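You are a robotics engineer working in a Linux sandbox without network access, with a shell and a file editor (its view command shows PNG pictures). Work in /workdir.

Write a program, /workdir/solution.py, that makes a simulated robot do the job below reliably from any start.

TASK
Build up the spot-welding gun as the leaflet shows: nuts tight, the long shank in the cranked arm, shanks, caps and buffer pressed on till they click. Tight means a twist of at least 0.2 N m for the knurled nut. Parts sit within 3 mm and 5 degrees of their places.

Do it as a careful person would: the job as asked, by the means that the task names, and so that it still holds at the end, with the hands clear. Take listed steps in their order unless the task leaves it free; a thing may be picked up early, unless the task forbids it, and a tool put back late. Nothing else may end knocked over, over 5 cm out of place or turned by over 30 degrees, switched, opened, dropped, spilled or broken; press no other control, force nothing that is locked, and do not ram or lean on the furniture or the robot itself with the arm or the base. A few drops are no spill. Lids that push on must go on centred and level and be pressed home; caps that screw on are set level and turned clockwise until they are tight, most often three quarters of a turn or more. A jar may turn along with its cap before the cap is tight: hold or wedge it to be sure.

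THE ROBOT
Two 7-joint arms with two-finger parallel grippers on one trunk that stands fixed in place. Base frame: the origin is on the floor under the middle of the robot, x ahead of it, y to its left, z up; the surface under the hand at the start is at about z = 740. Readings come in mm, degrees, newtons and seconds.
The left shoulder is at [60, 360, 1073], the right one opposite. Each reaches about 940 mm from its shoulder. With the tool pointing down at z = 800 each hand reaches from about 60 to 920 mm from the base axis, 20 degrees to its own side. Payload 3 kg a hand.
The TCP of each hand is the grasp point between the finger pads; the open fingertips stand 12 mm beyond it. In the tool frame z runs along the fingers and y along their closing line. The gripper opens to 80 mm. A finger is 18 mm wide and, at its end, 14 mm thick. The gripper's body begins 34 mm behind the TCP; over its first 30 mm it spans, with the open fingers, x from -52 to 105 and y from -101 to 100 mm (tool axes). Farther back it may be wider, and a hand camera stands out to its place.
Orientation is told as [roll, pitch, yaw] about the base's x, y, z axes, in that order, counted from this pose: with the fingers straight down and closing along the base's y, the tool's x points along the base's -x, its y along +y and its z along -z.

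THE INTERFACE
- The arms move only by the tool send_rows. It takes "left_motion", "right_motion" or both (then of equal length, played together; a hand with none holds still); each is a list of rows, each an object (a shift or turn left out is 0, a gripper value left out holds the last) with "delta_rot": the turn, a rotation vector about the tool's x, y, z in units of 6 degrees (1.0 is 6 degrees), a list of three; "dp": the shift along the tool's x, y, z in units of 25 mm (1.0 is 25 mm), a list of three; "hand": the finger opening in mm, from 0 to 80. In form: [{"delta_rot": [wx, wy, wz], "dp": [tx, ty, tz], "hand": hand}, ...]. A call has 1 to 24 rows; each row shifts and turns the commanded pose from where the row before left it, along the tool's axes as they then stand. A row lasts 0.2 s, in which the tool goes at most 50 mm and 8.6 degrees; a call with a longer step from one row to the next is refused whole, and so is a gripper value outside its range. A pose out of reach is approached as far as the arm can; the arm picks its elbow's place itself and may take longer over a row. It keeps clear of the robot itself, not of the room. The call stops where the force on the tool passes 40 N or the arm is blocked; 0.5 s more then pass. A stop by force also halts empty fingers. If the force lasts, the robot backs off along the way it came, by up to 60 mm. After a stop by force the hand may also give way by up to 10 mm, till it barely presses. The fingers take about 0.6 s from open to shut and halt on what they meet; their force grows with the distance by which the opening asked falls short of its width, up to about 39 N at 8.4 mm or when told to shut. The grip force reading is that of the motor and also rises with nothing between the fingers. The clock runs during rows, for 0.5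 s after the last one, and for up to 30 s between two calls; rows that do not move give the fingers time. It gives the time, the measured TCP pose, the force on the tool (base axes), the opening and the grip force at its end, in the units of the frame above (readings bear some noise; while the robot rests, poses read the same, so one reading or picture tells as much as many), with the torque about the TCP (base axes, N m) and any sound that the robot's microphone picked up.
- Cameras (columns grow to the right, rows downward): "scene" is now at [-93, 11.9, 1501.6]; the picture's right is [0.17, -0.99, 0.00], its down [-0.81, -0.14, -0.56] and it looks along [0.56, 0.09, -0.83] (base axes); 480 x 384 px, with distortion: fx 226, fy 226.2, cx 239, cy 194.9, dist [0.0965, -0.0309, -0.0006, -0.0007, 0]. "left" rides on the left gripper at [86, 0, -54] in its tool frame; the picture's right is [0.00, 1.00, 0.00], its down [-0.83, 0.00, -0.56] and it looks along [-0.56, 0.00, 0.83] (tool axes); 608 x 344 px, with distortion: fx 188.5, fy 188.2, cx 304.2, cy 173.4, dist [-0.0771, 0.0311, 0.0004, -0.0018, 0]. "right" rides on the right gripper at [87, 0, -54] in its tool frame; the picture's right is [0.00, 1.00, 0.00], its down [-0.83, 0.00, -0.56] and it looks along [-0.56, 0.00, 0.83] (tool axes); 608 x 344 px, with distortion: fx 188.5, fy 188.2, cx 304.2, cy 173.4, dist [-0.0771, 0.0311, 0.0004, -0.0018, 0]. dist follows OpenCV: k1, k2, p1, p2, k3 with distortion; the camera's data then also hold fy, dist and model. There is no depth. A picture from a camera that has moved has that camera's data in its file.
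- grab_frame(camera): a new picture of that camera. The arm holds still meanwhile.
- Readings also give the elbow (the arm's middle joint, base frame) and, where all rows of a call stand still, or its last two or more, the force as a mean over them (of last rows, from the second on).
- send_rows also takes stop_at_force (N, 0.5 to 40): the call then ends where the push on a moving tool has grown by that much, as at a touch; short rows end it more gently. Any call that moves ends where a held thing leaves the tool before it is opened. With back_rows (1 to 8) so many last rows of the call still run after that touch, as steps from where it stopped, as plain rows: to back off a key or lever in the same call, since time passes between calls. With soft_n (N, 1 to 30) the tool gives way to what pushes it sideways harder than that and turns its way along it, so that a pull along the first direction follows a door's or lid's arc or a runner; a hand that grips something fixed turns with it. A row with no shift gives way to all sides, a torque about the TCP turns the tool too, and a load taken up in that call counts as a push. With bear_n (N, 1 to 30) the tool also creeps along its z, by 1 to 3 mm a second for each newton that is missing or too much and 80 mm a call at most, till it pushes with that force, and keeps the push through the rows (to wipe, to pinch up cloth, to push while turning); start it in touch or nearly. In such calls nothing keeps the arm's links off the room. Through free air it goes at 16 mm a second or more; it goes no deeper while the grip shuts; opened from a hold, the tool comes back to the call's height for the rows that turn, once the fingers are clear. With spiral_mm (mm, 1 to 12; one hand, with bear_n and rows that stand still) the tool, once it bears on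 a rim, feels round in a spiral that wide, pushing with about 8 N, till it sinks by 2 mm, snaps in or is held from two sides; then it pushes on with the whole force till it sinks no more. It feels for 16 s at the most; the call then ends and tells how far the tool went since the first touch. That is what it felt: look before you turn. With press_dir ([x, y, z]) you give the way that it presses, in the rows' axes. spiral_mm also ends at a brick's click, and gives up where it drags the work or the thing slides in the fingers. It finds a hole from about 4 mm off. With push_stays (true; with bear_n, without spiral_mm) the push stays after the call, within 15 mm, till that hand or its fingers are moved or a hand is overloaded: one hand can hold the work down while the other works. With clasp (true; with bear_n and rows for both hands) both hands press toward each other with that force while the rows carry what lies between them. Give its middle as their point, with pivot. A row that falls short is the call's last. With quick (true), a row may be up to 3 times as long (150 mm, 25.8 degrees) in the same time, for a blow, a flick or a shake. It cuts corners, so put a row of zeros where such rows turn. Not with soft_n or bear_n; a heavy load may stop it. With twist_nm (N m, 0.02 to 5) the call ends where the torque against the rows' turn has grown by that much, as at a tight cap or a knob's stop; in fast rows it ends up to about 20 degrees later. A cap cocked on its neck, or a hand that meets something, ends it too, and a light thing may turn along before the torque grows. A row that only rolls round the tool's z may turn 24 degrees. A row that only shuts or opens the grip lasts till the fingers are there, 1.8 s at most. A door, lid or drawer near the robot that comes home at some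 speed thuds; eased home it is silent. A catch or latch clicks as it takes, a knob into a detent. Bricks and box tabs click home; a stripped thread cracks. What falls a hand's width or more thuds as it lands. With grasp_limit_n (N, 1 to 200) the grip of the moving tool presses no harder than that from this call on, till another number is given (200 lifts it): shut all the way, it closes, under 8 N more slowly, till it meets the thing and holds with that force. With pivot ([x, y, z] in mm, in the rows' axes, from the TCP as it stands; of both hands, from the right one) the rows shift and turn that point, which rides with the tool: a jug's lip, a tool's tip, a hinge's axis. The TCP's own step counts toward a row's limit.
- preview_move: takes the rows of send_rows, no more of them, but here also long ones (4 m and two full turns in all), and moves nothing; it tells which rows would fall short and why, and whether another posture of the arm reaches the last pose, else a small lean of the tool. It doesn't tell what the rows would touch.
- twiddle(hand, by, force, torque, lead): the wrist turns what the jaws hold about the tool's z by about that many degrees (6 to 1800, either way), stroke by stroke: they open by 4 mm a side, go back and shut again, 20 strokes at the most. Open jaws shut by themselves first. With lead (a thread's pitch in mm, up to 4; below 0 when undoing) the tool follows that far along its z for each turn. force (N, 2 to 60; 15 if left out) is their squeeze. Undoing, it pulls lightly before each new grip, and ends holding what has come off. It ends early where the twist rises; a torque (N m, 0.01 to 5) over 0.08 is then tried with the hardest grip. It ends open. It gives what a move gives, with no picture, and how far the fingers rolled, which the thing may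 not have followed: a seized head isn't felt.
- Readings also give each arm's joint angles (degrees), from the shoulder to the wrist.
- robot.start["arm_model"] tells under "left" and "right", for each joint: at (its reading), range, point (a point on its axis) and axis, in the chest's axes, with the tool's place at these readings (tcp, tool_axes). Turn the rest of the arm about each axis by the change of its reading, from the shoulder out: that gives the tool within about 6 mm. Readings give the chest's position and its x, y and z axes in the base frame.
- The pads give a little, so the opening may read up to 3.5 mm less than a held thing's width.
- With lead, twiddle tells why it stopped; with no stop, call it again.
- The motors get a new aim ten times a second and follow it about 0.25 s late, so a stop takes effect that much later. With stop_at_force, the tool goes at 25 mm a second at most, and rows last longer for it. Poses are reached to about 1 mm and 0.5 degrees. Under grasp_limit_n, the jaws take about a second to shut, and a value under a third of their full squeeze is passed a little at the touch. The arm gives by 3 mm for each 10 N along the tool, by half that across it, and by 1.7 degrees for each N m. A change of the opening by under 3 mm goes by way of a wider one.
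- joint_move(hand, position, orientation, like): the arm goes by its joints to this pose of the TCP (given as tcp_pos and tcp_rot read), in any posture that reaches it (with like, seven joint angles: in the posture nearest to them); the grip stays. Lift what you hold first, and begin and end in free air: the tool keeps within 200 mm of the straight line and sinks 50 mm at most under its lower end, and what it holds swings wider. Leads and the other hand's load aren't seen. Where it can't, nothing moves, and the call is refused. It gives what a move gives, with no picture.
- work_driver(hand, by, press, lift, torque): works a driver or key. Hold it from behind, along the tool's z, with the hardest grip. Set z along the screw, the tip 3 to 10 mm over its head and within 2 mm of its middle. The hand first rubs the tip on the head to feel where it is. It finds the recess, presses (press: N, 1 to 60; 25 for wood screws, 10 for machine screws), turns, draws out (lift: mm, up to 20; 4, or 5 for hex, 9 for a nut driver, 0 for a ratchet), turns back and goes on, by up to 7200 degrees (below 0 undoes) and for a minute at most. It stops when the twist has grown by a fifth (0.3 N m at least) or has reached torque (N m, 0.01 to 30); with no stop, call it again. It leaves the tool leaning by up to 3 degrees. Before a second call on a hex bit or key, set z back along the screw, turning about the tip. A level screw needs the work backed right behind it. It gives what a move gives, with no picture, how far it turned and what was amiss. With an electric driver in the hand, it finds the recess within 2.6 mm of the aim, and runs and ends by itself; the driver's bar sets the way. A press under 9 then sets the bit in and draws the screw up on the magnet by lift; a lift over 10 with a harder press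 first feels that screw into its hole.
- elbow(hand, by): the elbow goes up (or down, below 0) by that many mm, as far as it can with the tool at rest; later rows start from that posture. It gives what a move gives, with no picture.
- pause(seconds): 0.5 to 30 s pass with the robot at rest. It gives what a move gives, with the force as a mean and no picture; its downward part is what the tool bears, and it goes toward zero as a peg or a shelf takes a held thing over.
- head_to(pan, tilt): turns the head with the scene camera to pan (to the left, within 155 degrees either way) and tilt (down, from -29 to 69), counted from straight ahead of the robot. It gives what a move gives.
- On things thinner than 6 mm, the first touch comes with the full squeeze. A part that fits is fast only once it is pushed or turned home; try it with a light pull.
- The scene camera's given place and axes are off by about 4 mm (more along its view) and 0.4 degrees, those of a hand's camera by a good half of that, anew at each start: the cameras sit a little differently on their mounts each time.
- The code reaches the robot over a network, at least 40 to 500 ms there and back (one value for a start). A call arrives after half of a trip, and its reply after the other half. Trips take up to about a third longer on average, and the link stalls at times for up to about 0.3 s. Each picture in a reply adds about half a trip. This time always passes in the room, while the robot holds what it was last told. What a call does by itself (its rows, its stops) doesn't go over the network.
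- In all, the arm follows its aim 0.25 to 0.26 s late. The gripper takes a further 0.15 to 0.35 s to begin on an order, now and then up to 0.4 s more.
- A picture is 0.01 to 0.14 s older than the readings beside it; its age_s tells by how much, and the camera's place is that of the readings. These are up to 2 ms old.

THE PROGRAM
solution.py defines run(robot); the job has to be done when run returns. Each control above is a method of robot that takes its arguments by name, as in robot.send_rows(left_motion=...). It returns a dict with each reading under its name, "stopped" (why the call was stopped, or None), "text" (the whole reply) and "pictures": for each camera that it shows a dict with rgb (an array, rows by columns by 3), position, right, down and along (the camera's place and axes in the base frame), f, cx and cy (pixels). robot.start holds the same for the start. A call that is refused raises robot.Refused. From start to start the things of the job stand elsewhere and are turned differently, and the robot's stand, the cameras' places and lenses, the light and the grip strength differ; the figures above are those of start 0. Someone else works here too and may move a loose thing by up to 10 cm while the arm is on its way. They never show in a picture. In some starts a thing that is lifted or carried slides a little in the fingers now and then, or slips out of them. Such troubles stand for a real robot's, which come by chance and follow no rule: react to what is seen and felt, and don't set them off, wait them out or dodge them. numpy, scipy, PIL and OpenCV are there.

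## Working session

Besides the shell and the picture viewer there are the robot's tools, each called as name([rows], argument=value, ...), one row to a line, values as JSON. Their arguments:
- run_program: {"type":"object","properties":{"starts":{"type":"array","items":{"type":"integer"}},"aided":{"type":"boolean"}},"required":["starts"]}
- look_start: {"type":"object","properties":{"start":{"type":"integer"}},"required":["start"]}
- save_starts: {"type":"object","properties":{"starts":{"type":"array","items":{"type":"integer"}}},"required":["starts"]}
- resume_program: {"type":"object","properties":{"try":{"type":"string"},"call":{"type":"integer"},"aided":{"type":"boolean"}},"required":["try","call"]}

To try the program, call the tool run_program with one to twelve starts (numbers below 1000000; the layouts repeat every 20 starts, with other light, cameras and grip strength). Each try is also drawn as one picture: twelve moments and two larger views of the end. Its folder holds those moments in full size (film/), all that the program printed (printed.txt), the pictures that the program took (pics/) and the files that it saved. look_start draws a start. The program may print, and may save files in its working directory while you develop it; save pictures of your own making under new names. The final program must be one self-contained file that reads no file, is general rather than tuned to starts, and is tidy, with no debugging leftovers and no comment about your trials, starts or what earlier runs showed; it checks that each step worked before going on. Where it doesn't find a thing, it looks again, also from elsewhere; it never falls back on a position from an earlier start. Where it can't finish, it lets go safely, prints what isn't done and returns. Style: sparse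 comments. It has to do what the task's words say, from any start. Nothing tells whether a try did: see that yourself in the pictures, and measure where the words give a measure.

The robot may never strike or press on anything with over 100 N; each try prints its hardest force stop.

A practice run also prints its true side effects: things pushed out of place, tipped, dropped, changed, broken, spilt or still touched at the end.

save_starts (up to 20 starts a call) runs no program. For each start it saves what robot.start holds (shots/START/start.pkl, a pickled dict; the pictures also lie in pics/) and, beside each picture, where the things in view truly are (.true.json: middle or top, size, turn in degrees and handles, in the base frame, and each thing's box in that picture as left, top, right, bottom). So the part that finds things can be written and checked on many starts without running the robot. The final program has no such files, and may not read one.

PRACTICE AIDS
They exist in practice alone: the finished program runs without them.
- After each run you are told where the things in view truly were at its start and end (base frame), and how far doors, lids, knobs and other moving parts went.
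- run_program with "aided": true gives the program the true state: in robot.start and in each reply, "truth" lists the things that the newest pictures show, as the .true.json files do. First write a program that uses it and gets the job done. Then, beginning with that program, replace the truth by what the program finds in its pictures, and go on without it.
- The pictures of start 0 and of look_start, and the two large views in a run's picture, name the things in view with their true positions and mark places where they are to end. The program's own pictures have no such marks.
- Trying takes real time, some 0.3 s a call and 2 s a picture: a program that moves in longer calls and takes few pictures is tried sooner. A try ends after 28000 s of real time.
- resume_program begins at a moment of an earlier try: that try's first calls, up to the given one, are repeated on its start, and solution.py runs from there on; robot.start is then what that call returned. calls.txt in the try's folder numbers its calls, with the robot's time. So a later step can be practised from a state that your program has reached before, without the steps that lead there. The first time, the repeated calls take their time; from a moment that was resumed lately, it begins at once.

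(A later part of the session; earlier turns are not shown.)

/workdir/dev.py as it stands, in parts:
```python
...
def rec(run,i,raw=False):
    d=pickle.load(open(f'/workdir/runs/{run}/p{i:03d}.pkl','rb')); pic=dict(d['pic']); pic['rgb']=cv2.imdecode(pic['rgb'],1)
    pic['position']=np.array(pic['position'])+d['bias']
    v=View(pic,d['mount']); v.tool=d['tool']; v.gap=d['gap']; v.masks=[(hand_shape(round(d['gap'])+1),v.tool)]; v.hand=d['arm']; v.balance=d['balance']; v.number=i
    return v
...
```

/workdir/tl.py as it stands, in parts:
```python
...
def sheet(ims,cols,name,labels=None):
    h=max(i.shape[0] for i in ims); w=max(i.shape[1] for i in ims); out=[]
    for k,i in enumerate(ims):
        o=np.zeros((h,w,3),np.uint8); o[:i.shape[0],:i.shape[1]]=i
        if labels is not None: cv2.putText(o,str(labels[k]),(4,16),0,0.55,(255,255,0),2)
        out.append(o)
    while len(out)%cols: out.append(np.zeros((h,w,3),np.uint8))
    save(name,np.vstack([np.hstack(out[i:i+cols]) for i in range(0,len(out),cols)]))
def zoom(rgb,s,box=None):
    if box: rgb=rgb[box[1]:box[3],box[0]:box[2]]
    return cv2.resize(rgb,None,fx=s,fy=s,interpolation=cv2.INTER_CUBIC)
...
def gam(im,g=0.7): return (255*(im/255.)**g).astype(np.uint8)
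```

```bash
cd /workdir && ls; ls -d */016* 2>/dev/null; cat lg.py; cat fake.py; cat dry.py
```

```text
__pycache__
acc.py
acc2.py
ba.py
bak
build.sh
c1.py
c2.py
c3.py
cal0.pkl
com.py
com2.py
dev.py
drops.py
dry.py
fake.py
fix.pkl
g1.py
g2.py
g3.py
g4.py
g5.py
hook.py
lay.py
lg.py
m.py
o0
o1
pics
plan_view.py
plot.py
post.py
pr.py
prof.out
replay.out
replay.py
runs
shots
solution.py
sp.py
src
start0
sub.py
t.py
tl.py
top.py
tr.py
up.py
v
x1.py
x2.py
x3.py
x4.py
x5.py
x6.py
x7.py
x8.py
x9.py
xh.py
xlib.py
runs/016_start23
runs/016_start24
runs/016_start30
runs/016_start33
"python lg.py RUNPREFIX [a] : trouble lines only;  python lg.py RUN STEP [v] : one step in full"
import sys,glob,re
fs=sorted(glob.glob(f'/workdir/runs/{sys.argv[1]}*/log.txt'))
for f in fs:
    L=open(f).read().split('\n'); step=None; shown=None; a=sys.argv[2:]
    if a and a[0][0].isdigit():
        ks=[int(x) for x in a[0].split(',')]
        for l in L:
            if l.startswith('STEP'): step=int(l.split()[1])
            if step in ks and (not l.startswith('    ') or a[1:]==['v'] and l[4]=='[' or a[1:]==['i'] and l[4]=='.'):
                l=re.sub(r"the force on the tool changed by as much as was asked[^\"]*","touch",l).replace("; the commanded pose is now the measured one","")
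                print(re.sub(r"'stopped': .stopped in ","",l)[:330])
        continue
    print('==',f.split('/')[-2])
    tb=False
    for l in L:
        if l.startswith('STEP'): step=l
        tb=(tb or l.startswith('Traceback')) and not l.startswith('END')
        if tb: continue
        if l.startswith((' !','SURVEY','END')) or (l.startswith(' choose') and ' fit ' not in l) or (a and not l.startswith(('    ','STEP'))):
            if step!=shown and not l.startswith('END'): print(step); shown=step
            print(l[:230])
    if any(l.startswith('Traceback') for l in L): print('\n'.join([l for l in L if l.strip()][-8:-1]))
    if not any(l.startswith('END') for l in L): print('... at',step)
"a crude stand-in for the robot, to try the program's logic offline: python fake.py START [fault=step ...]"
from dry import *
import os
COL={'bench':(61,70,80),'steel':(120,120,120),'white':(215,215,215),'silver':(165,165,165),'grey':(105,105,105),'black':(30,30,30),'copper':(149,100,74),'brass':(139,120,66),'red':(136,50,50),'green':(55,90,56),None:(45,45,45)}
BOR={'nut':[(0,0,4.9)],'washer':[(0,0,6.8)],'sleeve':[(0,0,6.6)],'large bush':[(0,0,6.4)],'small bush':[(0,0,4.5)],'side plate':[(-32,0,6.5),(32,0,6.5)],'cranked arm':[(0,0,9.6),(8,62,6.5)],'shunt':[(0,0,4.8),(-97.7,85.9,4.8)],'clamp plate':[(-22,0,3.8),(0,0,5),(22,0,3.8)],'straight arm':[(-22,0,3.8),(0,0,5),(22,0,3.8)]}
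BOR={id(SHAPES[k]):v for k,v in BOR.items()}
class Fake:
    class Refused(Exception): pass
    def __init__(s,k,faults):
        s.b,_=bench_for(k); s.start=pickle.load(open(f'/workdir/shots/{k}/start.pkl','rb')); s.state={a:b for a,b in s.start.items() if a!='pictures'}
        s.T={a.name:a.pose for a in fake_arms(k)}; s.C=dict(s.T); s.F={h:0*Z for h in s.T}; s.clicked=False; s.held={}; s.faults=faults; s.turned=0; s.k=0; s.rays={}; s.cam={}; s.rng=np.random.default_rng(k)
        for n in s.T:
            v=View(s.start['pictures'][n]); s.cam[n]=inv(s.T[n])@v.T
    def seat(s): return s.b.seat(STEPS[s.k])
    def over(s,P):
        if s.k>19: return None
        l=(inv(s.seat())@P)[:3,3]
        return l[2] if norm(l[:2])<3 and -12<l[2]<STEPS[s.k].gates[0]+1 else None
    def contact(s,h,T,o):
        "the way out of a contact, in mm"
        p,H=s.held.get(h,(None,None)); st=STEPS[min(s.k,19)]
        if p:
            z=s.over(T@H)
            if z is not None and 'twist_nm' not in o:
                lim=THREAD-s.turned/288 if st.fixing=='screw' else 2.5 if st.fixing=='click' and not s.clicked else 0
                if st.fixing=='click' and not s.clicked and (lim-z)*3.3>(10 if st.name=='cap' else 5): s.clicked=True; s.heard='snap'; lim=0
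                return max(lim-z,0)*s.seat()[:3,2]
            return max(0,739.8-apply(T@H,p.shape.points)[:,2].min())*Z
        if s.state[h+'_finger_gap']<5:
            for q in s.b.parts:
                if q.step and q.step.fixing=='click':
                    L=apply(inv(q.pose)@T,level_grid(-9,9,0,14,12,1).reshape(-1,3).tolist()+level_grid(-9,9,0,14,6,1).reshape(-1,3).tolist()); top=q.shape.points[:,2].max(); L=L[(norm(L[:,:2])<4)&(L[:,2]>top-7)]
                    if len(L) and L[:,2].min()<top: return (top-L[:,2].min())*q.pose[:3,2]
        return 0*Z
    def joint_move(s,hand,position,orientation,like):
        s.T[hand]=s.C[hand]=tool_pose(position,orientation[2]); return s.send_rows(**{hand+'_motion':[{'dp':[0,0,0],'delta_rot':[0,0,0]}]})
    def drop(s,p,d=(0,0,0)):
        t=angle_between(p.pose[:3,2],Z); r=min(RESTS.get(p.name,(0,)),key=lambda r:abs(r-t))
        if p.name in ROUND: p.pose=shift(p.centre*(1,1,0)+(0,0,740)+d)@standing(p.name,(r,heading(p.pose[:3,2])+90))
        else: p.pose=on_bench(p.shape,at(*(p.pose[:3,3]+d),heading(p.pose[:3,0])))
    def fault(s,n):
        if s.faults.get(n)==s.k: s.faults.pop(n); print('FAULT',n); return True
    def send_rows(s,left_motion=None,right_motion=None,**o):
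        h='left' if left_motion else 'right'; rows=left_motion or right_motion; stop=heard=None; assert 0<len(rows)<25
        for r in rows:
            d,w=25*np.array(r['dp']),6*np.array(r['delta_rot'])
            if norm(d)>50 or norm(w)>(24 if norm(w[:2])<1e-3 and norm(d)<1e-3 else 8.6): raise s.Refused(f'row {d} {w}')
        s.heard=None; F0=norm(s.F[h])
        for r in rows:
            d,w=25*np.array(r['dp']),6*np.array(r['delta_rot']); A=s.C[h]; B=A@shift(d)@turn(w); n=int(norm(d))+1; s.state['clock']+=0.2
            for i in range(n):
                s.C[h]=between(A,B,(i+1)/n); out=s.contact(h,s.C[h],o); T=shift(out)@s.C[h]; s.F[h]=3.3*out; p,H=s.held.get(h,(None,None))
                if norm(s.F[h])-F0>o.get('stop_at_force',40): stop='touch'
                if p and norm(d)+norm(w)>0.01:
                    if 'twist_nm' in o:
                        if s.turned>2150+(25 if o['twist_nm']>.2 else 0): stop='twist'; s.turned+=1000*(o['twist_nm']>.2); break
                        s.turned+=w[2]/n
                    p.pose=T@H
                    if T[2,3]>800 and norm(p.centre[:2]-apply(s.b.gun,(0,-20,0))[:2])>210 and norm(d[:2])>5:
                        if s.fault('drop'): s.drop(p,(-15,10,0)); del s.held[h]; s.state[h+'_finger_gap']=0; stop='left'; s.T[h]=T; break
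                    if T[2,3]>800 and norm(d[:2])>5 and s.fault('slide'): s.held[h]=p,shift(0,0,4)@H
                elif not p and s.state[h+'_finger_gap']<5:
                    tip=apply(T,(0,5,12)); q=[q for q in s.b.loose() if q.shape.distance(apply(inv(q.pose),[tip-(0,0,1.5 if 'bear_n' in o else 0)]))[0]<0]
                    if q and 'bear_n' in o: q[0].pose=shift((T-s.T[h])[:3,3])@q[0].pose
                    elif q and T[2,3]<s.T[h][2,3]: stop='touch'; break
                s.T[h]=T
                if stop: break
            if stop: break
            if 'hand' in r:
                g=r['hand']; p,H=s.held.get(h,(None,None)); T=s.T[h]
                if p and g>s.state[h+'_finger_gap']+1:
                    del s.held[h]; z=s.over(p.pose); st=STEPS[s.k]
                    if z is None: s.drop(p)
                    elif st.fixing=='screw' and s.turned<3000: p.pose=s.seat()@shift(0,0,THREAD-s.turned/288)
                    else:
                        p.pose=s.seat(); p.step=st; s.k+=1; s.turned=0; s.clicked=False
                        if s.fault('move'):
                            for q in s.b.loose(STEPS[s.k].name)[:1]: q.pose=shift(-75,-30,0)@q.pose; q.pose=on_bench(q.shape,q.pose,748) if q.floor>742 else q.pose
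                if h not in s.held:
                    g0=s.state[h+'_finger_gap']; s.state[h+'_finger_gap']=g
                    for q in s.b.loose():
                        for pt,_,wd,_,_ in HOLDS[q.name]:
                            l=apply(inv(T)@q.pose,pt)
                            if h not in s.held and g<wd<g0 and abs(l[0])<4 and abs(l[1])<4 and -2<l[2]<13:
                                q.pose=shift(-l[1]*T[:3,1]*(1,1,0))@q.pose; s.held[h]=q,inv(T)@q.pose; s.state[h+'_finger_gap']=wd-0.8
        T=s.T[h]; s.state['clock']=round(s.state['clock']+0.8,1); s.state[h+'_tcp_pos']=T[:3,3].round(1).tolist()
        s.state[h+'_tcp_rot']=Rotation.from_matrix(T[:3,:3]@DOWN[:3,:3].T).as_euler('xyz',True).round(2).tolist()
        if stop: s.T[h]=shift(s.state[h+'_tcp_pos']); s.T[h][:3,:3]=Rotation.from_euler('xyz',s.state[h+'_tcp_rot'],degrees=True).as_matrix()@DOWN[:3,:3]
        if stop: s.C[h]=s.T[h]; s.F[h]=0*Z
        s.state[h+'_force']=s.F[h].round(1).tolist()
        return {**s.state,'stopped':stop,'heard':s.heard}
    def elbow(s,**k): return {**s.state,'stopped':None}
    def grab_frame(s,camera):
        pic=dict(s.start['pictures'][camera]); v=View(pic); things=s.b.things()
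        if camera!='scene':
            v.T=s.T[camera]@s.cam[camera]; things=things+[(hand_shape(round(s.state[camera+'_finger_gap'])+1),s.T[camera])]
            pic.update(position=v.T[:3,3].tolist(),right=v.T[:3,0],down=v.T[:3,1],along=v.T[:3,2])
        if camera not in s.rays: s.rays[camera]=lens_rays(tuple(2*v.size),tuple(2*v.f),tuple(2*v.c+0.5),tuple(v.dist))
        rays=s.rays[camera]; W=rays@v.T[:3,:3].T; depth=(740-v.eye[2])/np.minimum(W[:,2],-.01); P=v.eye+W*depth[:,None]
        lo,hi=s.b.outline.points.min(0),s.b.outline.points.max(0); img=np.where(((P>lo)&(P<hi)).all(1)[:,None],np.array(COL['bench'],'f4'),np.float32(50))
        for shape,T in things:
            S=inv(T)@v.T; c=apply(inv(S),shape.centre); near=np.flatnonzero(rays@c>np.sqrt(max(c@c-shape.radius**2,0))-1e3*(norm(c)<shape.radius)); R=rays[near]@S[:3,:3].T
            for so in shape.solids:
                e=so.entry(S[:3,3],R); k=np.flatnonzero(e<depth[near]); Q=S[:3,3]+R[k]*e[k,None]
                N=so.planes[(so.planes[:,:3]@Q.T+so.planes[:,3:]).argmax(0),:3]; sh=0.75+0.25*(N@T[:3,:3].T@(0.3,0.4,1))
                for x,y,r in BOR.get(id(shape),[]): sh[(norm(Q[:,:2]-(x,y))<r)&(abs(N[:,2])>.9)]*=0.5
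                depth[near[k]]=e[k]; img[near[k]]=sh[:,None]*COL['white' if shape is LEAFLET else so.paint]
        pic['rgb']=img.reshape(v.size[1],v.size[0],3).astype(np.uint8)
        return {'pictures':{camera:pic}}
if __name__=='__main__':
    k=int(sys.argv[1]); r=Fake(k,{a.split('=')[0]:int(a.split('=')[1]) for a in sys.argv[2:]}); d=f'runs/f{k}'; os.system(f'rm -rf {d}'); os.makedirs(d); os.chdir(d)
    ns={}; exec(compile(''.join(open(f).read() for f in sorted(glob.glob('/workdir/src/[a-y]_*.py'))+['/workdir/hook.py']),'/workdir/solution.py','exec'),ns); ns['run'](r); print('fitted',r.k)
from lay import *
import glob
def bench_for(s):
    b,L,R=layout(s); gx,gy=b.gun[:2,3]
    f=glob.glob(f'/workdir/runs/0[01][09]_start{s}/survey.pkl')
    if f:
        d=pickle.load(open(f[-1],'rb'))
        if len(d['parts'])==20:
            b=Bench(d['gun'],d['tray'],d['leaflet']); b.parts=[Part(n,T) for n,T,_,_ in d['parts']]
    b.outline=Solid(box(gx-276,gx+430,gy-620,gy+660,0,2000),edges=False)
    return b,(L,R)
def desc(g): return 'E'*(g.hold[1] is Z)+'%s%d/%d'%(g.arm.name[0].upper(),np.degrees(np.arcsin(g.tool[2,0])),np.degrees(np.arcsin(g.tool[2,1])))
def dry(s,upto=20,loud=False):
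    b,arms=bench_for(s); o=[]; t=time.time()
    for k,st in enumerate(STEPS[:upto]):
        target=b.seat(st)
        for p in b.loose():
            if st.name in HEAVY and p.name!=st.name and b.headroom(p,[(SHAPES[st.name],target)])<4:
                tg=b.gun@shift(0,0,100); c,g=plan_relay(b,arms,p,grips(b,arms,p),tg)
                o.append(f'{k} early {p.name} {c:.1f}')
                if g: p.pose=best_set_down(b,arms,g,g.held,tg,lambda:onward_cost(b,arms,p,tg))[2]
        for tries in range(5):
            ps=b.loose(st.name); t1=time.time()
            c,a=choose(b,arms,ps,target); dt=time.time()-t1; slow=' %.0fs'%dt if dt>5 else ''
            if a is None or c==np.inf: o.append(f'**{k} {st.name} FAIL**'); p=ps[0]; break
            if a[0]=='fit':
                p=a[1].part
                if c>6.5 or loud: o.append(f'{k} {st.name} {c:.1f} {desc(a[1])}{slow}')
                break
            if a[0]=='relay':
                g=a[1]; p=g.part; c2,T,rest=best_set_down(b,arms,g,g.held,target,lambda:onward_cost(b,arms,p,target)); p.pose=rest
                o.append(f'{k} {st.name} relay {c:.1f} {desc(g)} t{angle_between(T[:3,2],Z):.0f}{slow}')
            else:
                p=a[1]; p.pose=a[4]@p.pose; o.append(f'{k} {st.name} drag {c:.1f} {a[2].name[0]} {a[4][:2,3].round().astype(int).tolist()}{slow}')
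        else: o.append('**LOOP**')
        p.pose=target; p.step=st
    print(s,'%.0fs'%(time.time()-t),' | '.join(o),flush=True); return b,arms
if __name__=='__main__':
    for s in sys.argv[1:]: dry(int(s))
```

```bash
cd /workdir && python lg.py 016_start33 16,17,18,19 | cut -c1-260; python lg.py 016_start33 17 i | cut -c1-200 | head -40; python lg.py 016_start30 19 i | cut -c1-200 | head -30
```

```text
STEP 16 short shank t589.4 pic54
 choose 4.7 fit L0/11 y0 short shank [547.0 -154.0 756.2] t89 1s
  approach p55 q0.82 off [0.2 -0.4 0.0] -0.3 
  take gap 14.2/16.0 q0.72 
  register p57 host [-6.7 -99.9 35.0] 0.0  <T[0.4 -0.3 0.2] t0 y-0>
  hold p57 True [0.0 0.0 0.0] [0.0 0.0 0.0] 
  push calls 12 at [-0.2 0.3 1.0] drop 1 misses  [] pitch 0
 !after push []
  register p58 host [-5.9 -100.1 35.0] 0.7  <T[0.4 0.4 0.2] t0 y0>
 !pinch short shank width 46.0 down True [] F [-0.2 0.7 0.2]
 !ladder short shank 2:46.4/2 snap | 4:46.4/2 | 6:46.4/6 | 10:46.1/10 | 20:45.8/20 F [-1.1 -0.2 0.7]
 !opened []
 !ladder again 3:46.3/3 | 6:46.3/6 F [-0.5 0.4 0.1]
 !left []
 !truth pinched [('small', [708.0, 82.0, 792.0], 0), ('link', [708.0, 82.0, 792.0], 0)]
STEP 17 long shank t688.1 pic59
 choose 1.6 fit L0/0 y0 long shank [554.3 -201.0 756.2] t89 0s
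  approach p60 q0.73 off [0.6 -0.4 -0.0] -0.1 
  take gap 14.9/16.0 q0.78 
  register p62 host [0.5 0.9 35.0] -0.6  <T[-1.2 1.0 0.2] t1 y1>
  hold p62 True [0.0 0.0 0.0] [0.0 0.0 0.0] 
  push calls 12 at [0.4 0.6 1.5] drop 1 misses  [] pitch 0
 !after push []
  register p63 host [0.9 1.0 35.0] -0.7  <T[2.6 1.4 0.2] t0 y-2>
 !pinch long shank width 60.0 down True [] F [0.4 0.3 -0.2]
 !ladder long shank 2:36.2/3 | 4:36.2/3 | 6:36.0/5 | 10:35.8/9 | 20:35.2/20 F [2.7 -1.4 -0.2]
 !opened []
 !ladder again 3:36.2/3 | 6:36.0/5 F [0.3 0.5 -0.9]
 !left []
 !truth pinched [('small', [708.0, 85.0, 795.0], 11), ('link', [708.0, 85.0, 796.0], 13)]
STEP 18 cap t781.1 pic64
 choose 3.1 fit L-10/0 y0 cap [551.6 -251.0 756.1] t89 0s
  approach p65 q0.64 off [1.3 -0.3 0.0] 1.0 
  take gap 15.4/16.0 q0.67 
  register p67 host [-6.8 -99.7 35.0] 0.2  <T[0.4 -0.4 0.2] t0 y-0>
  hold p67 True [0.0 0.0 0.0] [0.0 0.0 0.0] 
  push calls 11 at [-0.6 0.4 0.8] drop 1 misses  [] pitch 10
 !after push []
  register p68 host [-6.0 -100.1 35.0] 0.7  <T[0.4 0.3 0.2] t0 y0>
 !pinch cap width 60.9 down True [] F [-0.1 0.7 0.2]
 !ladder cap 3:61.5/5 | 5:61.5/5 | 7:61.5/5 | 9:61.4/8 | 12:60.4/11 snap | 16:60.3/15 | 25:59.8/26 | 39:59.8/26 F [-0.8 0.6 -0.2]
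 !opened []
 !ladder again 3:60.1/3 | 6:60.1/5 F [0.0 1.2 0.5]
 !left []
 !truth pinched [('small', [708.0, 85.0, 795.0], 11), ('link', [708.0, 85.0, 796.0], 13)]
STEP 19 cap t877.1 pic69
 choose 5.6 fit L-9/-5 y0 cap [549.5 -298.1 755.8] t89 2s
  approach p70 q0.65 off [0.7 -0.1 0.0] 1.5 
  take gap 14.9/16.0 q0.59 
  register p72 host [1.0 0.8 35.0] 2.8  <T[-1.2 0.9 0.2] t0 y0>
 !hold p72 True [4.5 -0.1 9.9] [-0.0 56.8 -0.2] 
 !bring failed gap 14.9
 !set_down
 !search cap [424.7 -124.3 749.3]
 !review 3 last p75 forgot [] found ['cap [430.4 -132.5 747.9] t89'] missing []
 choose 1.2 fit L0/0 y-107 cap [430.4 -132.5 747.9] t89 0s
  approach p76 q0.58 off [-0.0 -0.2 0.0] 6.7 
  take gap 15.1/16.0 q0.57 
  register p78 host [1.1 0.8 35.0] 3.2  <T[-0.7 0.8 0.2] t0 y-0>
  hold p78 True [0.0 0.0 0.0] [0.0 0.0 0.0] 
  push calls 10 at [0.6 -0.5 1.0] drop 1 misses  [] pitch 0
 !after push []
Traceback (most recent call last):
  File "solution.py", line 2330, in run
  File "solution.py", line 2430, in _run
  File "solution.py", line 2263, in g
  File "solution.py", line 2209, in build
  File "solution.py", line 2154, in fit_part
  File "solution.py", line 2374, in _mf
  File "solution.py", line 2356, in pinch
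IndexError: list index out of range

END calls 527 pics 78 sim 969.7 real 1620 cpu 84 MB 265

STEP 17 long shank t688.1 pic59
 choose 1.6 fit L0/0 y0 long shank [554.3 -201.0 756.2] t89 0s
  approach p60 q0.73 off [0.6 -0.4 -0.0] -0.1 
  take gap 14.9/16.0 q0.78 
  register p62 host [0.5 0.9 35.0] -0.6  <T[-1.2 1.0 0.2] t1 y1>
  hold p62 True [0.0 0.0 0.0] [0.0 0.0 0.0] 
    . at [0.1 -0.3 25.0] F [0.0 0.0 0.0] 
    . at [-0.4 0.1 18.6] F [-1.2 0.2 -1.0] 
    . at [0.7 0.3 17.0] F [-0.5 0.2 -0.1] 
    . at [-0.6 0.4 16.2] F [-0.3 -0.5 0.4] 
    . at [0.1 0.0 14.5] F [0.7 -0.7 -0.6] 
    . at [0.5 -0.5 13.2] F [0.2 0.8 0.2] 
    . at [0.3 -0.3 12.6] F [0.3 -1.9 -0.4] 
    . at [0.1 -0.2 10.6] F [0.9 2.2 0.2] 
    . at [0.4 0.4 5.3] F [1.0 1.9 1.6] 
    . at [0.2 0.6 3.5] F [1.6 1.6 2.4] 
    . at [0.5 0.8 2.7] F [1.0 3.5 -0.1] 
    . at [0.4 0.6 1.5] F [-0.2 0.4 -0.3] 
  push calls 12 at [0.4 0.6 1.5] drop 1 misses  [] pitch 0
 !after push []
  register p63 host [0.9 1.0 35.0] -0.7  <T[2.6 1.4 0.2] t0 y-2>
 !pinch long shank width 60.0 down True [] F [0.4 0.3 -0.2]
 !ladder long shank 2:36.2/3 | 4:36.2/3 | 6:36.0/5 | 10:35.8/9 | 20:35.2/20 F [2.7 -1.4 -0.2]
 !opened []
 !ladder again 3:36.2/3 | 6:36.0/5 F [0.3 0.5 -0.9]
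 !left []
 !truth pinched [('small', [708.0, 85.0, 795.0], 11), ('link', [708.0, 85.0, 796.0], 13)]
STEP 19 cap t890.3 pic73
 choose 1.7 fit L0/0 y0 cap [550.1 -148.9 756.4] t89 0s
  approach p74 q0.69 off [0.8 -0.1 0.0] 0.2 
  take gap 14.9/16.0 q0.74 
  register p76 host [-0.4 1.3 35.0] -2.1  <T[-1.7 1.5 -0.1] t0 y0>
  hold p76 True [0.0 0.0 0.0] [0.0 0.0 0.0] 
    . at [0.4 -0.2 16.2] F [0.0 0.0 0.0] 
    . at [0.1 0.4 11.7] F [1.1 0.5 0.7] 
    . at [0.3 -0.0 9.4] F [1.2 0.6 0.9] 
    . at [0.0 0.3 8.4] F [1.7 0.3 1.1] 
    . at [-0.4 0.1 6.6] F [0.9 0.4 0.5] 
    . at [-0.4 0.0 4.9] F [1.7 2.5 1.7] 
    . at [0.0 0.4 3.6] F [1.1 1.2 2.2] 
    . at [0.1 0.7 2.5] F [0.5 0.2 0.7] 
    . at [1.0 1.3 1.4] F [0.9 1.6 0.4] 
  push calls 9 at [1.0 1.3 1.4] drop 1 misses  [] pitch 0
 !after push []
  register p77 host [-1.4 1.0 35.0] -2.4  <T[-0.9 -0.3 -0.1] t0 y-1>
 !pinch cap width 74.9 down True [] F [0.0 -0.1 -1.4]
 !ladder cap 3:59.7/3 | 5:59.7/3 | 7:59.6/7 | 9:59.6/8 | 12:59.6/11 | 16:59.5/16 | 25:59.1/26 | 39:59.1/26 F [0.6 0.5 -0.1]
 !opened []
 !ladder again 3:59.9/3 | 6:59.9/5 F [-0.2 -0.1 1.1]
 !left []
 !truth pinched [('small', [708.0, 232.0, 792.0], 0), ('link', [708.0, 232.0, 792.0], 0)]
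 !side x -0.1/1.5 1.1/1.1 2.5/1.1 2.5/0.3 3.4/1.0 3.7/2.1 3.9/3.6 3.9/4.3 3.9/6.4 5.4/5.6pop
 !left []
 !truth after side [('small', [708.0, 232.0, 792.0], 0), ('link', [708.0, 232.0, 792.0], 0)]
  register p80 host [-7.1 -100.0 35.0] 0.6  <T[-0.7 -0.2 -0.1] t0 y0>
 !pinch after side x width 60.9 down True [] F [0.2 0.4 0.2]
 !ladder after side x 3:61.1/3 | 6:60.8/6 | 9:60.3/8 | 12:60.3/11 | 20:60.0/16 | 39:59.8/26 F [-3.0 -2.0 0.6]
```

```bash
cd /workdir; cat dev.py; cat sub.py; ls runs/016_start24 runs/016_start24/film
```

```text
import glob as _g,pickle,json,sys,time
for _f in sorted(_g.glob('/workdir/src/[a-y]_*.py')): exec(compile(open(_f).read(),_f,'exec'))
from tl import load,save,sheet,zoom,gam,pk,grid
np.set_printoptions(precision=2,suppress=True,linewidth=170)
def overlay(view,items,s=4,box=None,others=(),g=0.7,pad=14):
    pts=[]
    for shape,T in items:
        idx=seen_edges(view,shape,T,others,5000); pts.append(view.project(apply(T,shape.P[idx])))
    allp=np.vstack(pts)
    if box is None:
        if not len(allp): return np.zeros((10,10,3),np.uint8)
        box=np.r_[np.maximum(allp.min(0)-pad,0),np.minimum(allp.max(0)+pad,view.size)].astype(int)
    im=gam(zoom(np.clip(view.img,0,255).astype(np.uint8),s,list(box)),g)
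    for k,uv in enumerate(pts):
        for p in (uv-box[:2]+.5)*s-.5: cv2.circle(im,(int(p[0]*8),int(p[1]*8)),8,[(0,255,0),(0,255,255),(255,0,255),(255,255,0)][k%4],-1,cv2.LINE_AA,3)
    return im
def lastrun(): return sorted(_g.glob('/workdir/runs/0*'))[-1].split('/')[-1]
def kept(run,i):
    tag,d,gap,items=pk(run,i); v=View.__new__(View); v.__dict__.update(d); v.img=v.img.astype(np.float32)
    v.masks=[(hand_shape(round(gap)+1),v.tool)]; return tag,v,items
def show(run,ids=None,cols=4,s=3,box=(224,130,384,290),name='v/a.png'):
    ids=ids or range(1,1+len(_g.glob(f'/workdir/runs/{run}/p[0-9]*.pkl'))); ims=[];lab=[]
    for i in ids:
        tag,v,items=kept(run,i); ims.append(overlay(v,[(SHAPES[n],T) for n,T in items],s,np.array(box))); lab.append(f'{i} {tag}')
    sheet(ims,cols,name,lab)
class FakeArm:
    def __init__(s,n): s.name=n; s.mount=np.eye(4); s.bias=np.zeros(3); s.balance=None
def rec(run,i,raw=False):
    d=pickle.load(open(f'/workdir/runs/{run}/p{i:03d}.pkl','rb')); pic=dict(d['pic']); pic['rgb']=cv2.imdecode(pic['rgb'],1)
    pic['position']=np.array(pic['position'])+d['bias']
    v=View(pic,d['mount']); v.tool=d['tool']; v.gap=d['gap']; v.masks=[(hand_shape(round(d['gap'])+1),v.tool)]; v.hand=d['arm']; v.balance=d['balance']; v.number=i
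    return v
def npics(run): return len(_g.glob(f'/workdir/runs/{run}/p[0-9]*.pkl'))
def restore(run,i):
    "the bench as the program knew it at picture i (0: after the survey)"
    d=pickle.load(open(f'/workdir/runs/{run}/survey.pkl','rb')) if not i else pickle.load(open(f'/workdir/runs/{run}/p{i:03d}.pkl','rb'))['bench']
    b=Bench(d['gun'],d['tray'],d['leaflet']); b.outline=Solid(d['outline'],edges=False); b.parts=[]; b.load=d.get('load')
    for n,T,_,f in d['parts']:
        p=Part(n,T); b.parts.append(p)
        if f: p.step=min((s for s in STEPS if s.name==n),key=lambda s:norm((b.gun@({'gun':np.eye(4),'straight arm':STEPS[0].seat,'cranked arm':STEPS[6].seat}[s.host])@s.seat-T)[:3,3]))
    return b
def shots(run,ids,s=3,cols=4,box=None,name='v/a.png',g=0.7,size=(160,140),plain=False):
    "crops with the poses that the program fitted"
    I=pickle.load(open(f'/workdir/runs/{run}/items.pkl','rb')); ims=[]
    for i in ids:
        v=rec(run,i); it=I.get(i,[])[-2:]
        if it: v.T=it[-1][2]
        c=v.project(apply(it[-1][1],SHAPES[it[-1][0]].centre)) if it else v.size/2
        lo=np.clip(c-np.array(size)/2,0,v.size-size).astype(int); bx=np.array(box) if box else np.r_[lo,lo+size]
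        ims.append(overlay(v,[(SHAPES[n],T) for n,T,_ in it],s,bx,g=g) if it and not plain else gam(zoom(np.clip(v.img,0,255).astype(np.uint8),s,list(bx)),g))
    sheet(ims,cols,name,[str(i) for i in ids])
def sub(f,a,b):
    f='/workdir/'+f; t=open(f).read(); assert t.count(a)==1,(f,a,t.count(a)); open(f,'w').write(t.replace(a,b))
def between(f,a,z,b):
    f='/workdir/'+f; t=open(f).read(); assert t.count(a)==1,(f,a,t.count(a)); i=t.index(a); j=t.index(z,i+1) if z else len(t); open(f,'w').write(t[:i]+b+t[j:])
runs/016_start24:
calls.txt
film
film.png
items.pkl
log.txt
p001.pkl
p002.pkl
p003.pkl
p004.pkl
p005.pkl
p006.pkl
p007.pkl
p008.pkl
p009.pkl
p010.pkl
p011.pkl
p012.pkl
p013.pkl
p014.pkl
p015.pkl
p016.pkl
p017.pkl
p018.pkl
p019.pkl
p020.pkl
p021.pkl
p022.pkl
p023.pkl
p024.pkl
p025.pkl
p026.pkl
p027.pkl
p028.pkl
p029.pkl
p030.pkl
p031.pkl
p032.pkl
p033.pkl
p034.pkl
p035.pkl
p036.pkl
p037.pkl
p038.pkl
p039.pkl
p040.pkl
p041.pkl
p042.pkl
p043.pkl
p044.pkl
p045.pkl
p046.pkl
p047.pkl
p048.pkl
p049.pkl
p050.pkl
p051.pkl
p052.pkl
p053.pkl
p054.pkl
p055.pkl
p056.pkl
p057.pkl
p058.pkl
p059.pkl
p060.pkl
p061.pkl
p062.pkl
p063.pkl
p064.pkl
p065.pkl
p066.pkl
p067.pkl
p068.pkl
p069.pkl
p070.pkl
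p071.pkl
p072.pkl
p073.pkl
p074.pkl
p075.pkl
p076.pkl
p077.pkl
p078.pkl
p079.pkl
p080.pkl
p081.pkl
p082.pkl
p083.pkl
p084.pkl
p085.pkl
pics
printed.txt
scene3.pkl
solution.py
survey.pkl

runs/016_start24/film:
00_0s.png
01_35s.png
02_81s.png
03_171s.png
04_241s.png
05_342s.png
06_472s.png
07_649s.png
08_844s.png
09_1043s.png
10_1220s.png
11_1405s.png
```

```bash
cd /workdir && python - <<'E'
from dev import *
run='016_start24'
ims=[]
for i in (62,63,76,77):
    v=rec(run,i); ims.append(gam(zoom(np.clip(v.img,0,255).astype(np.uint8),2,[104,60,504,344]),0.7))
sheet(ims,2,'v/a.png',['62','63','76','77'])
E
python lg.py 016_start24 17,19 | cut -c1-330; python lg.py 016_start23 17,19 | cut -c1-330
```

```text
STEP 17 long shank t744.9 pic64
 choose 1.4 fit L0/0 y7 long shank [377.1 -238.6 756.1] t89 0s
  approach p65 q0.73 off [0.2 0.1 -0.1] -0.4 
  take gap 14.6/16.0 q0.71 
  register p67 host [-0.7 0.6 35.0] -1.8  <T[-3.0 0.6 0.4] t1 y1>
  hold p67 True [0.0 0.0 0.0] [0.0 0.0 0.0] 
  push calls 11 at [-0.2 0.2 1.3] drop 1 misses  [] pitch 0
 !after push []
  register p68 host [-0.7 0.1 35.0] -1.5  <T[-1.0 0.5 0.4] t0 y-1>
 !pinch long shank width 60.0 down True [] F [-0.5 -0.3 0.0]
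 !ladder long shank 2:59.6/3 snap | 4:59.6/2 | 6:59.5/6 | 10:59.3/10 | 20:59.0/20 F [0.6 -0.1 -1.0]
 !opened []
 !ladder again 3:59.2/4 | 6:59.2/5 F [0.6 0.3 0.2]
 !left []
 !truth pinched [('small', [558.0, 82.0, 792.0], 0), ('link', [558.0, 82.0, 792.0], 0), ('short', [410.0, 265.0, 785.0], 90)]
STEP 19 cap t941.4 pic74
 choose 2.8 fit L0/-5 y8 cap [385.6 -335.6 755.9] t89 0s
  approach p75 q0.66 off [-0.0 0.9 0.0] 2.2 
  take gap 15.0/16.0 q0.59 
  register p77 host [-0.2 1.1 35.0] -1.5  <T[-3.0 1.0 0.4] t0 y1>
  hold p77 True [0.0 0.0 0.0] [0.0 0.0 0.0] 
  push calls 9 at [0.9 0.1 1.6] drop 1 misses  [] pitch 0
 !after push []
  register p78 host [-0.2 0.0 35.0] -1.0  <T[-1.2 0.7 0.4] t0 y0>
 !pinch cap width 74.9 down True [] F [-0.4 -0.8 0.5]
 !ladder cap 3:73.3/4 snap | 5:73.3/4 | 7:73.1/7 | 9:73.1/6 | 12:73.1/13 | 16:73.1/17 | 25:73.0/20 | 39:72.8/34 F [0.6 -0.3 0.1]
 !opened []
 !ladder again 3:73.1/4 | 6:73.1/3 F [-0.8 -0.3 -0.1]
 !left []
 !truth pinched [('small', [557.0, 82.0, 793.0], 0), ('link', [558.0, 82.0, 793.0], 0), ('short', [411.0, 265.0, 785.0], 90)]
 !side x 0.2/0.0 1.3/-0.7 2.2/-0.5 3.1/-0.5 3.6/-0.8 3.8/1.8 3.8/2.2 5.1/2.1pop
 !left []
 !truth after side [('small', [557.0, 82.0, 793.0], 0), ('link', [558.0, 82.0, 793.0], 0), ('short', [412.0, 265.0, 784.0], 94)]
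  register p81 host [-5.4 -100.1 35.0] 0.6  <T[0.1 1.1 0.4] t0 y-1>
 !pinch after side x width 60.9 down True [] F [0.2 0.9 0.6]
 !ladder after side x 3:60.6/3 | 6:60.6/4 | 9:60.4/9 | 12:60.3/13 | 20:60.0/20 | 39:59.7/33 F [0.4 0.8 -0.4]
 !opened []
 !ladder again 3:60.7/3 F [-0.3 0.9 0.4]
 !left []
 !side z 1.2/-0.3 2.1/0.1 2.1/-0.4 3.2/-0.5 4.3/-0.1 4.3/0.0 5.0/1.7 5.0/2.4 5.1/5.6 5.1/6.0 5.3/8.4 5.4/11.7 5.5/14.3
 !left []
 !truth after side [('small', [557.0, 82.0, 793.0], 0), ('link', [558.0, 82.0, 793.0], 0), ('short', [414.0, 265.0, 784.0], 96)]
  register p83 host [-5.3 -100.2 35.0] 0.6  <T[-0.9 1.2 0.4] t0 y-1>
 !pinch after side z width 60.9 down True [] F [-0.2 -0.2 0.0]
 !ladder after side z 3:60.7/14 | 6:60.5/3 | 9:60.3/9 | 12:60.3/13 | 20:60.1/20 | 39:59.6/33 F [-1.0 0.5 -1.6]
 !opened []
 !ladder again 3:61.4/2 F [0.1 -1.1 0.4]
 !left []
 !gripped 30 15.0 [] [0.6 -1.3 -0.1]
 !pull 0.9/[1.3 -0.5 -0.8] 2.5/[-0.5 -0.7 -0.1] BACK 1.2/[-0.4 -1.0 -0.4] 0.1/[1.1 -0.4 -1.3] -0.9/[0.6 0.2 -0.6] -1.5/[-0.3 -0.7 0.6] -2.0/[0.7 -1.1 0.7] -2.2/[0.0 -1.3 2.3] -2.8/[-0.9 0.2 4.0] -3.4/[-2.2 -2.6 2.7]snap -3.4/[-2.4 -1.9 2.5] -3.6/[-1.3 0.5 5.4] -3.7/[-1.5 -0.4 8.0]
 !left []
  register p84 host [-5.3 -100.0 35.0] 0.8  <T[-0.8 1.3 0.4] t0 y0>
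 !pinch after pull width 60.9 down True [] F [0.7 -0.4 0.1]
 !ladder after pull 3:60.2/4 | 6:60.2/4 | 9:60.3/10 | 12:60.3/10 | 20:60.0/19 pop | 39:59.8/34 F [-0.6 -0.4 -0.9]
 !opened []
 !ladder again 3:60.7/4 F [-0.5 -0.6 2.5]
 !left []
 !gripped 30 15.1 [] [1.0 -0.3 -0.5]
 !pull 0.2/[1.8 -2.7 -4.3]snap 0.3/[-0.2 -4.4 -6.1] 0.4/[1.5 -5.8 -7.7] 0.5/[0.5 -4.8 -7.0] 1.1/[1.4 -5.4 -9.3] 2.3/[2.1 -5.8 -9.0] 5.6/[0.1 -3.2 -2.7]pop BACK 5.5/[-0.6 -4.4 -0.9] 4.5/[-1.4 -3.5 0.1] 4.2/[-0.8 -3.7 0.2] 2.9/[-1.5 -3.6 0.1] 1.8/[0.4 -3.3 -0.1] 0.9/[-0.2 -0.9 -0.5] 1.0/[-0.2 -1.6 -0.4] -0.2/[-0.8 -0.3 -0.6] -0.4/
 !left []
  register p85 host [-5.3 -99.9 35.0] 0.8  <T[-0.9 1.3 0.4] t0 y0>
 !pinch after long pull width 60.9 down True [] F [-0.3 0.0 -0.5]
 !ladder after long pull 3:60.3/3 | 6:60.3/4 | 9:60.2/10 | 12:60.2/10 | 20:60.0/19 pop | 39:59.7/34 F [0.5 1.0 -1.1]
 !opened []
 !ladder again 3:61.6/3 F [0.1 0.5 -0.2]
 !left []
 !elbow parked left ('[-39.5 -42.8 3.4 161.8 2.7 61.0 -48.3]', '[-55.8 257.0 1359.6]', 1391.1) -> [-39.5 -42.7 3.5 161.7 2.6 61.1 -48.3] [-54.3 259.4 1362.3] 1392.2 [311.5 540.9 1039.5] clock: 1392.2 left_tcp_pos: [310.7, 542.3, 1039.8] left_tcp_rot: [0.0, 0.2, -10.2] left_force: [-0.2, 0.0, 0.0] left_moment: [-0.01, 0.04, 0.02]
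 !elbow parked right ('[-9.4 -47.2 -25.6 161.2 -20.5 64.4 -28.7]', '[-125.6 -363.8 1342.9]', 1392.2) -> [-26.3 -43.5 -9.3 161.8 -7.2 61.5 -40.0] [-89.6 -302.2 1357.5] 1393.7 [311.3 -540.1 1040.5] clock: 1393.7 left_tcp_pos: [310.7, 542.4, 1039.7] left_tcp_rot: [0.0, 0.2, -10.1] left_force: [-0.6, 0.7, 0.6] left_moment: [0.0, 0.0
 !unwind left [-39.5 -42.7 3.5 161.7 2.6 61.1 -48.3]
 !elbow unwound left ('[-32.9 -41.1 0.1 148.8 -0.1 72.5 -42.9]', '[-61.5 280.0 1366.5]', 1396.7) -> [-32.9 -41.1 0.1 148.8 0.0 72.4 -42.9] [-61.5 280.0 1366.5] 1397.9 [340.7 538.9 1119.7] clock: 1397.9 left_tcp_pos: [339.9, 540.3, 1120.0] left_tcp_rot: [0.0, 0.2, -10.1] left_force: [0.5, 0.4, -0.2] left_moment: [0.0, 0.02, 0.0] 
 !unwind right [-26.3 -43.5 -9.3 161.8 -7.2 61.5 -40.0]
 !elbow unwound right ('[38.0 -71.3 -47.8 144.3 -44.7 96.4 2.3]', '[-122.5 -582.3 1226.9]', 1402.4) -> [-20.3 -41.8 -10.4 148.7 -7.1 72.9 -36.0] [-84.1 -319.7 1362.9] 1404.8 [340.1 -540.3 1120.0] clock: 1404.8 left_tcp_pos: [340.3, 540.1, 1119.9] left_tcp_rot: [0.0, 0.2, -10.1] left_force: [-0.1, -0.4, -0.2] left_moment: [-0.02,
END calls 773 pics 85 sim 1404.8 real 2507 cpu 82 MB 269

STEP 17 long shank t977.8 pic80
 choose 1.3 fit L0/0 y0 long shank [453.8 -151.5 756.1] t89 <T[0.2 0.5 -0.1] t90> 0s
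  approach p81 q0.79 off [0.8 0.1 -0.1] -0.2 
  take gap 15.0/16.0 q0.81 
  register p83 host [-0.9 1.0 35.0] -1.1  <T[-0.8 0.2 0.3] t1 y0>
  hold p83 True [0.0 0.0 0.0] [0.0 0.0 0.0]  <T[-0.9 1.0 0.0] t90>
  push calls 11 at [0.4 0.2 1.2] drop 1 misses  [] pitch 0
 !after push []
  register p84 host [-1.0 0.7 35.0] -2.3  <T[0.8 0.7 0.3] t0 y0>
 !pinch long shank width 60.0 down True [] F [0.3 0.0 1.0]
 !ladder long shank 2:64.6/2 | 4:64.0/4 | 6:63.7/6 | 10:62.7/9 | 20:60.7/18 F [0.7 0.1 0.7]
 !opened []
 !ladder again 3:59.3/1 snap | 6:59.2/6 F [0.1 1.3 0.2]
 !left []
 !truth pinched [('small', [608.0, 131.0, 793.0], 4), ('link', [608.0, 131.0, 794.0], 6), ('short', [460.0, 315.0, 785.0], 90), ('long', [566.0, 315.0, 785.0], 90)]
STEP 19 cap t1139.7 pic90
 choose 1.9 fit L0/0 y0 cap [449.4 -248.6 755.9] t89 <T[33.6 563.6 29.1] t90> 0s
  approach p91 q0.66 off [0.5 0.0 0.0] 0.3 
  take gap 15.3/16.0 q0.71 
  register p93 host [-1.0 1.3 35.0] -2.3  <T[-0.8 0.7 0.3] t0 y0>
  hold p93 True [0.0 0.0 0.0] [0.0 0.0 0.0]  <T[-35.4 -0.4 -14.8] t90>
  push calls 10 at [0.2 0.7 1.5] drop 1 misses  [] pitch 0
 !after push []
  register p94 host [-1.2 0.9 35.0] -2.8  <T[0.9 -0.3 0.3] t0 y-0>
 !pinch cap width 74.9 down True [] F [-0.4 -0.2 -0.1]
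 !ladder cap 3:59.6/3 | 5:59.9/5 | 7:59.5/7 | 9:59.3/8 | 12:59.3/12 | 16:59.5/13 | 25:59.2/22 | 39:59.2/22 F [0.1 -0.1 2.9]
 !opened []
 !ladder again 3:60.0/4 | 6:60.0/4 F [0.1 0.4 -0.4]
 !left []
 !truth pinched [('small', [608.0, 132.0, 792.0], 1), ('link', [608.0, 132.0, 792.0], 1), ('short', [461.0, 315.0, 785.0], 90), ('domed', [483.0, 315.0, 785.0], 90)]
 !side x 0.4/0.1 1.3/-0.7 1.3/0.2 2.1/-0.2 2.1/0.2 2.9/3.0 2.9/6.9 2.9/6.1 4.6/6.9pop
 !left []
 !truth after side [('small', [608.0, 132.0, 792.0], 1), ('link', [608.0, 132.0, 792.0], 1), ('short', [462.0, 315.0, 784.0], 94), ('domed', [483.0, 315.0, 783.0], 94)]
  register p97 host [-6.1 -99.7 35.0] 0.7  <T[0.3 0.5 0.3] t0 y0>
 !pinch after side x width 60.9 down True [] F [0.1 0.1 -0.2]
 !ladder after side x 3:60.8/2 | 6:60.6/6 | 9:60.5/9 | 12:60.4/11 | 20:60.1/21 | 39:59.7/21 F [-0.8 1.0 -0.2]
 !opened []
 !ladder again 3:62.2/2 F [-1.4 0.7 1.2]
 !left []
 !side z 0.5/-0.1 1.5/0.6 1.5/0.8 3.1/0.3 4.0/1.2 4.0/0.5 4.5/2.5 4.6/6.6 4.6/6.6 4.7/9.1 5.1/12.3 5.1/13.9 5.2/15.4
 !left []
 !truth after side [('small', [608.0, 132.0, 792.0], 1), ('link', [608.0, 132.0, 792.0], 1), ('short', [463.0, 315.0, 784.0], 94), ('domed', [484.0, 315.0, 783.0], 94)]
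  register p99 host [-6.2 -99.5 35.0] 0.5  <T[0.8 0.5 0.3] t0 y-0>
 !pinch after side z width 60.9 down True [] F [0.1 -0.3 0.2]
 !ladder after side z 3:60.7/4 | 6:60.7/4 | 9:60.5/8 | 12:60.6/11 | 20:60.2/21 | 39:60.2/21 F [-2.1 -1.6 -0.6]
 !opened []
 !ladder again 3:63.4/2 F [0.2 0.7 0.6]
 !left []
 !gripped 30 15.4 [] [-0.4 -0.5 0.7]
 !pull 0.8/[1.1 0.4 -0.0] 1.8/[-0.5 -0.8 -0.8] BACK 1.6/[1.7 -0.1 1.4] 0.7/[-0.5 0.1 1.1] -0.2/[-1.4 0.4 1.2] -1.2/[1.1 0.5 1.0] -1.6/[-1.0 0.1 2.2] -1.8/[-0.4 0.2 3.6] -2.7/[-0.5 0.2 5.1] -3.0/[-3.5 0.3 5.3] -3.8/[-2.2 0.5 7.6]
 !left []
  register p100 host [-5.9 -99.7 35.0] 0.8  <T[0.4 0.7 0.3] t0 y0>
 !pinch after pull width 60.9 down True [] F [-0.2 -0.8 -0.2]
 !ladder after pull 3:63.1/2 | 6:62.3/5 | 9:61.2/8 | 12:60.2/10 | 20:60.3/21 | 39:60.3/21 F [-0.1 0.3 3.3]
 !opened []
 !ladder again 3:60.8/3 F [-0.1 1.2 0.3]
 !left []
 !gripped 30 15.3 [] [0.2 0.8 -0.5]
 !pull 0.2/[-1.9 0.1 -0.4] 1.0/[-3.8 -3.0 -2.7]snap 1.1/[-2.7 -2.9 -4.7] 1.2/[-3.2 -3.8 -4.6] 1.7/[-1.3 -5.2 -6.4] 2.2/[-2.7 -4.7 -6.0] 5.5/[-0.4 -0.5 0.2]pop BACK 4.4/[0.5 -0.1 0.1] 3.3/[-1.5 -0.8 -0.4] 2.6/[-1.7 -1.8 1.4] 1.8/[-0.3 -0.8 0.6] 1.5/[-2.0 -1.7 0.9] 0.8/[-0.6 -0.4 1.2] 0.6/[-1.9 -1.5 1.8] -0.3/[-1.2 0.0 0.0] -1.2/[
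 !left []
  register p101 host [-6.0 -99.5 35.0] 0.9  <T[0.3 0.7 0.3] t0 y0>
 !pinch after long pull width 60.9 down True [] F [0.3 0.7 -1.0]
 !ladder after long pull 3:60.3/2 | 6:60.4/6 | 9:60.4/9 | 12:60.4/12 | 20:59.8/21 pop | 39:59.8/21 F [-1.0 -0.5 -1.4]
 !opened []
 !ladder again 3:62.8/2 F [-0.8 0.4 1.6]
 !left []
 !elbow parked left ('[-55.5 -45.1 19.3 161.3 15.3 62.7 -58.8]', '[-13.4 205.2 1350.2]', 1512.7) -> [-51.0 -44.1 14.8 161.6 11.6 61.8 -55.9] [-26.7 218.9 1352.2] 1513.6 [309.9 542.0 1039.7] clock: 1513.6 left_tcp_pos: [311.1, 542.1, 1039.7] left_tcp_rot: [0.2, -0.1, -10.2] left_force: [-0.1, 0.2, 0.0] left_moment: [0.0, -0.03, 0
 !elbow parked right ('[-0.4 -51.0 -34.0 160.5 -27.9 67.5 -22.3]', '[-143.1 -405.6 1325.7]', 1513.6) -> [-35.0 -43.2 -0.8 161.9 -0.4 61.1 -45.6] [-67.1 -271.7 1360.6] 1515.2 [310.9 -540.0 1040.8] clock: 1515.2 left_tcp_pos: [311.1, 542.3, 1039.7] left_tcp_rot: [0.2, -0.1, -10.2] left_force: [1.0, 0.2, 0.1] left_moment: [0.0, 0.0
 !unwind left [-51.0 -44.1 14.8 161.6 11.6 61.8 -55.9]
 !elbow unwound left ('[-32.8 -41.2 0.1 149.0 -0.1 72.2 -42.7]', '[-63.6 281.9 1364.2]', 1517.8) -> [-32.9 -41.2 0.1 149.0 0.0 72.2 -42.9] [-63.8 280.1 1363.9] 1518.7 [338.6 540.2 1119.7] clock: 1518.7 left_tcp_pos: [339.8, 540.3, 1119.7] left_tcp_rot: [0.1, 0.0, -10.1] left_force: [0.4, -0.8, 0.1] left_moment: [0.01, 0.01, 0.01
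 !unwind right [-35.0 -43.2 -0.8 161.9 -0.4 61.1 -45.6]
 !elbow unwound right ('[37.8 -71.4 -47.7 144.6 -45.1 96.2 2.2]', '[-125.3 -581.8 1226.8]', 1522.9) -> [-19.8 -42.1 -10.8 148.9 -7.5 72.6 -35.6] [-88.3 -323.5 1362.6] 1524.9 [340.5 -539.2 1119.7] clock: 1524.9 left_tcp_pos: [340.0, 541.0, 1119.4] left_tcp_rot: [0.1, 0.0, -10.1] left_force: [0.6, 0.9, -1.4] left_moment: [-0.1, 0.
END calls 1007 pics 101 sim 1524.9 real 2821 cpu 141 MB 265
```

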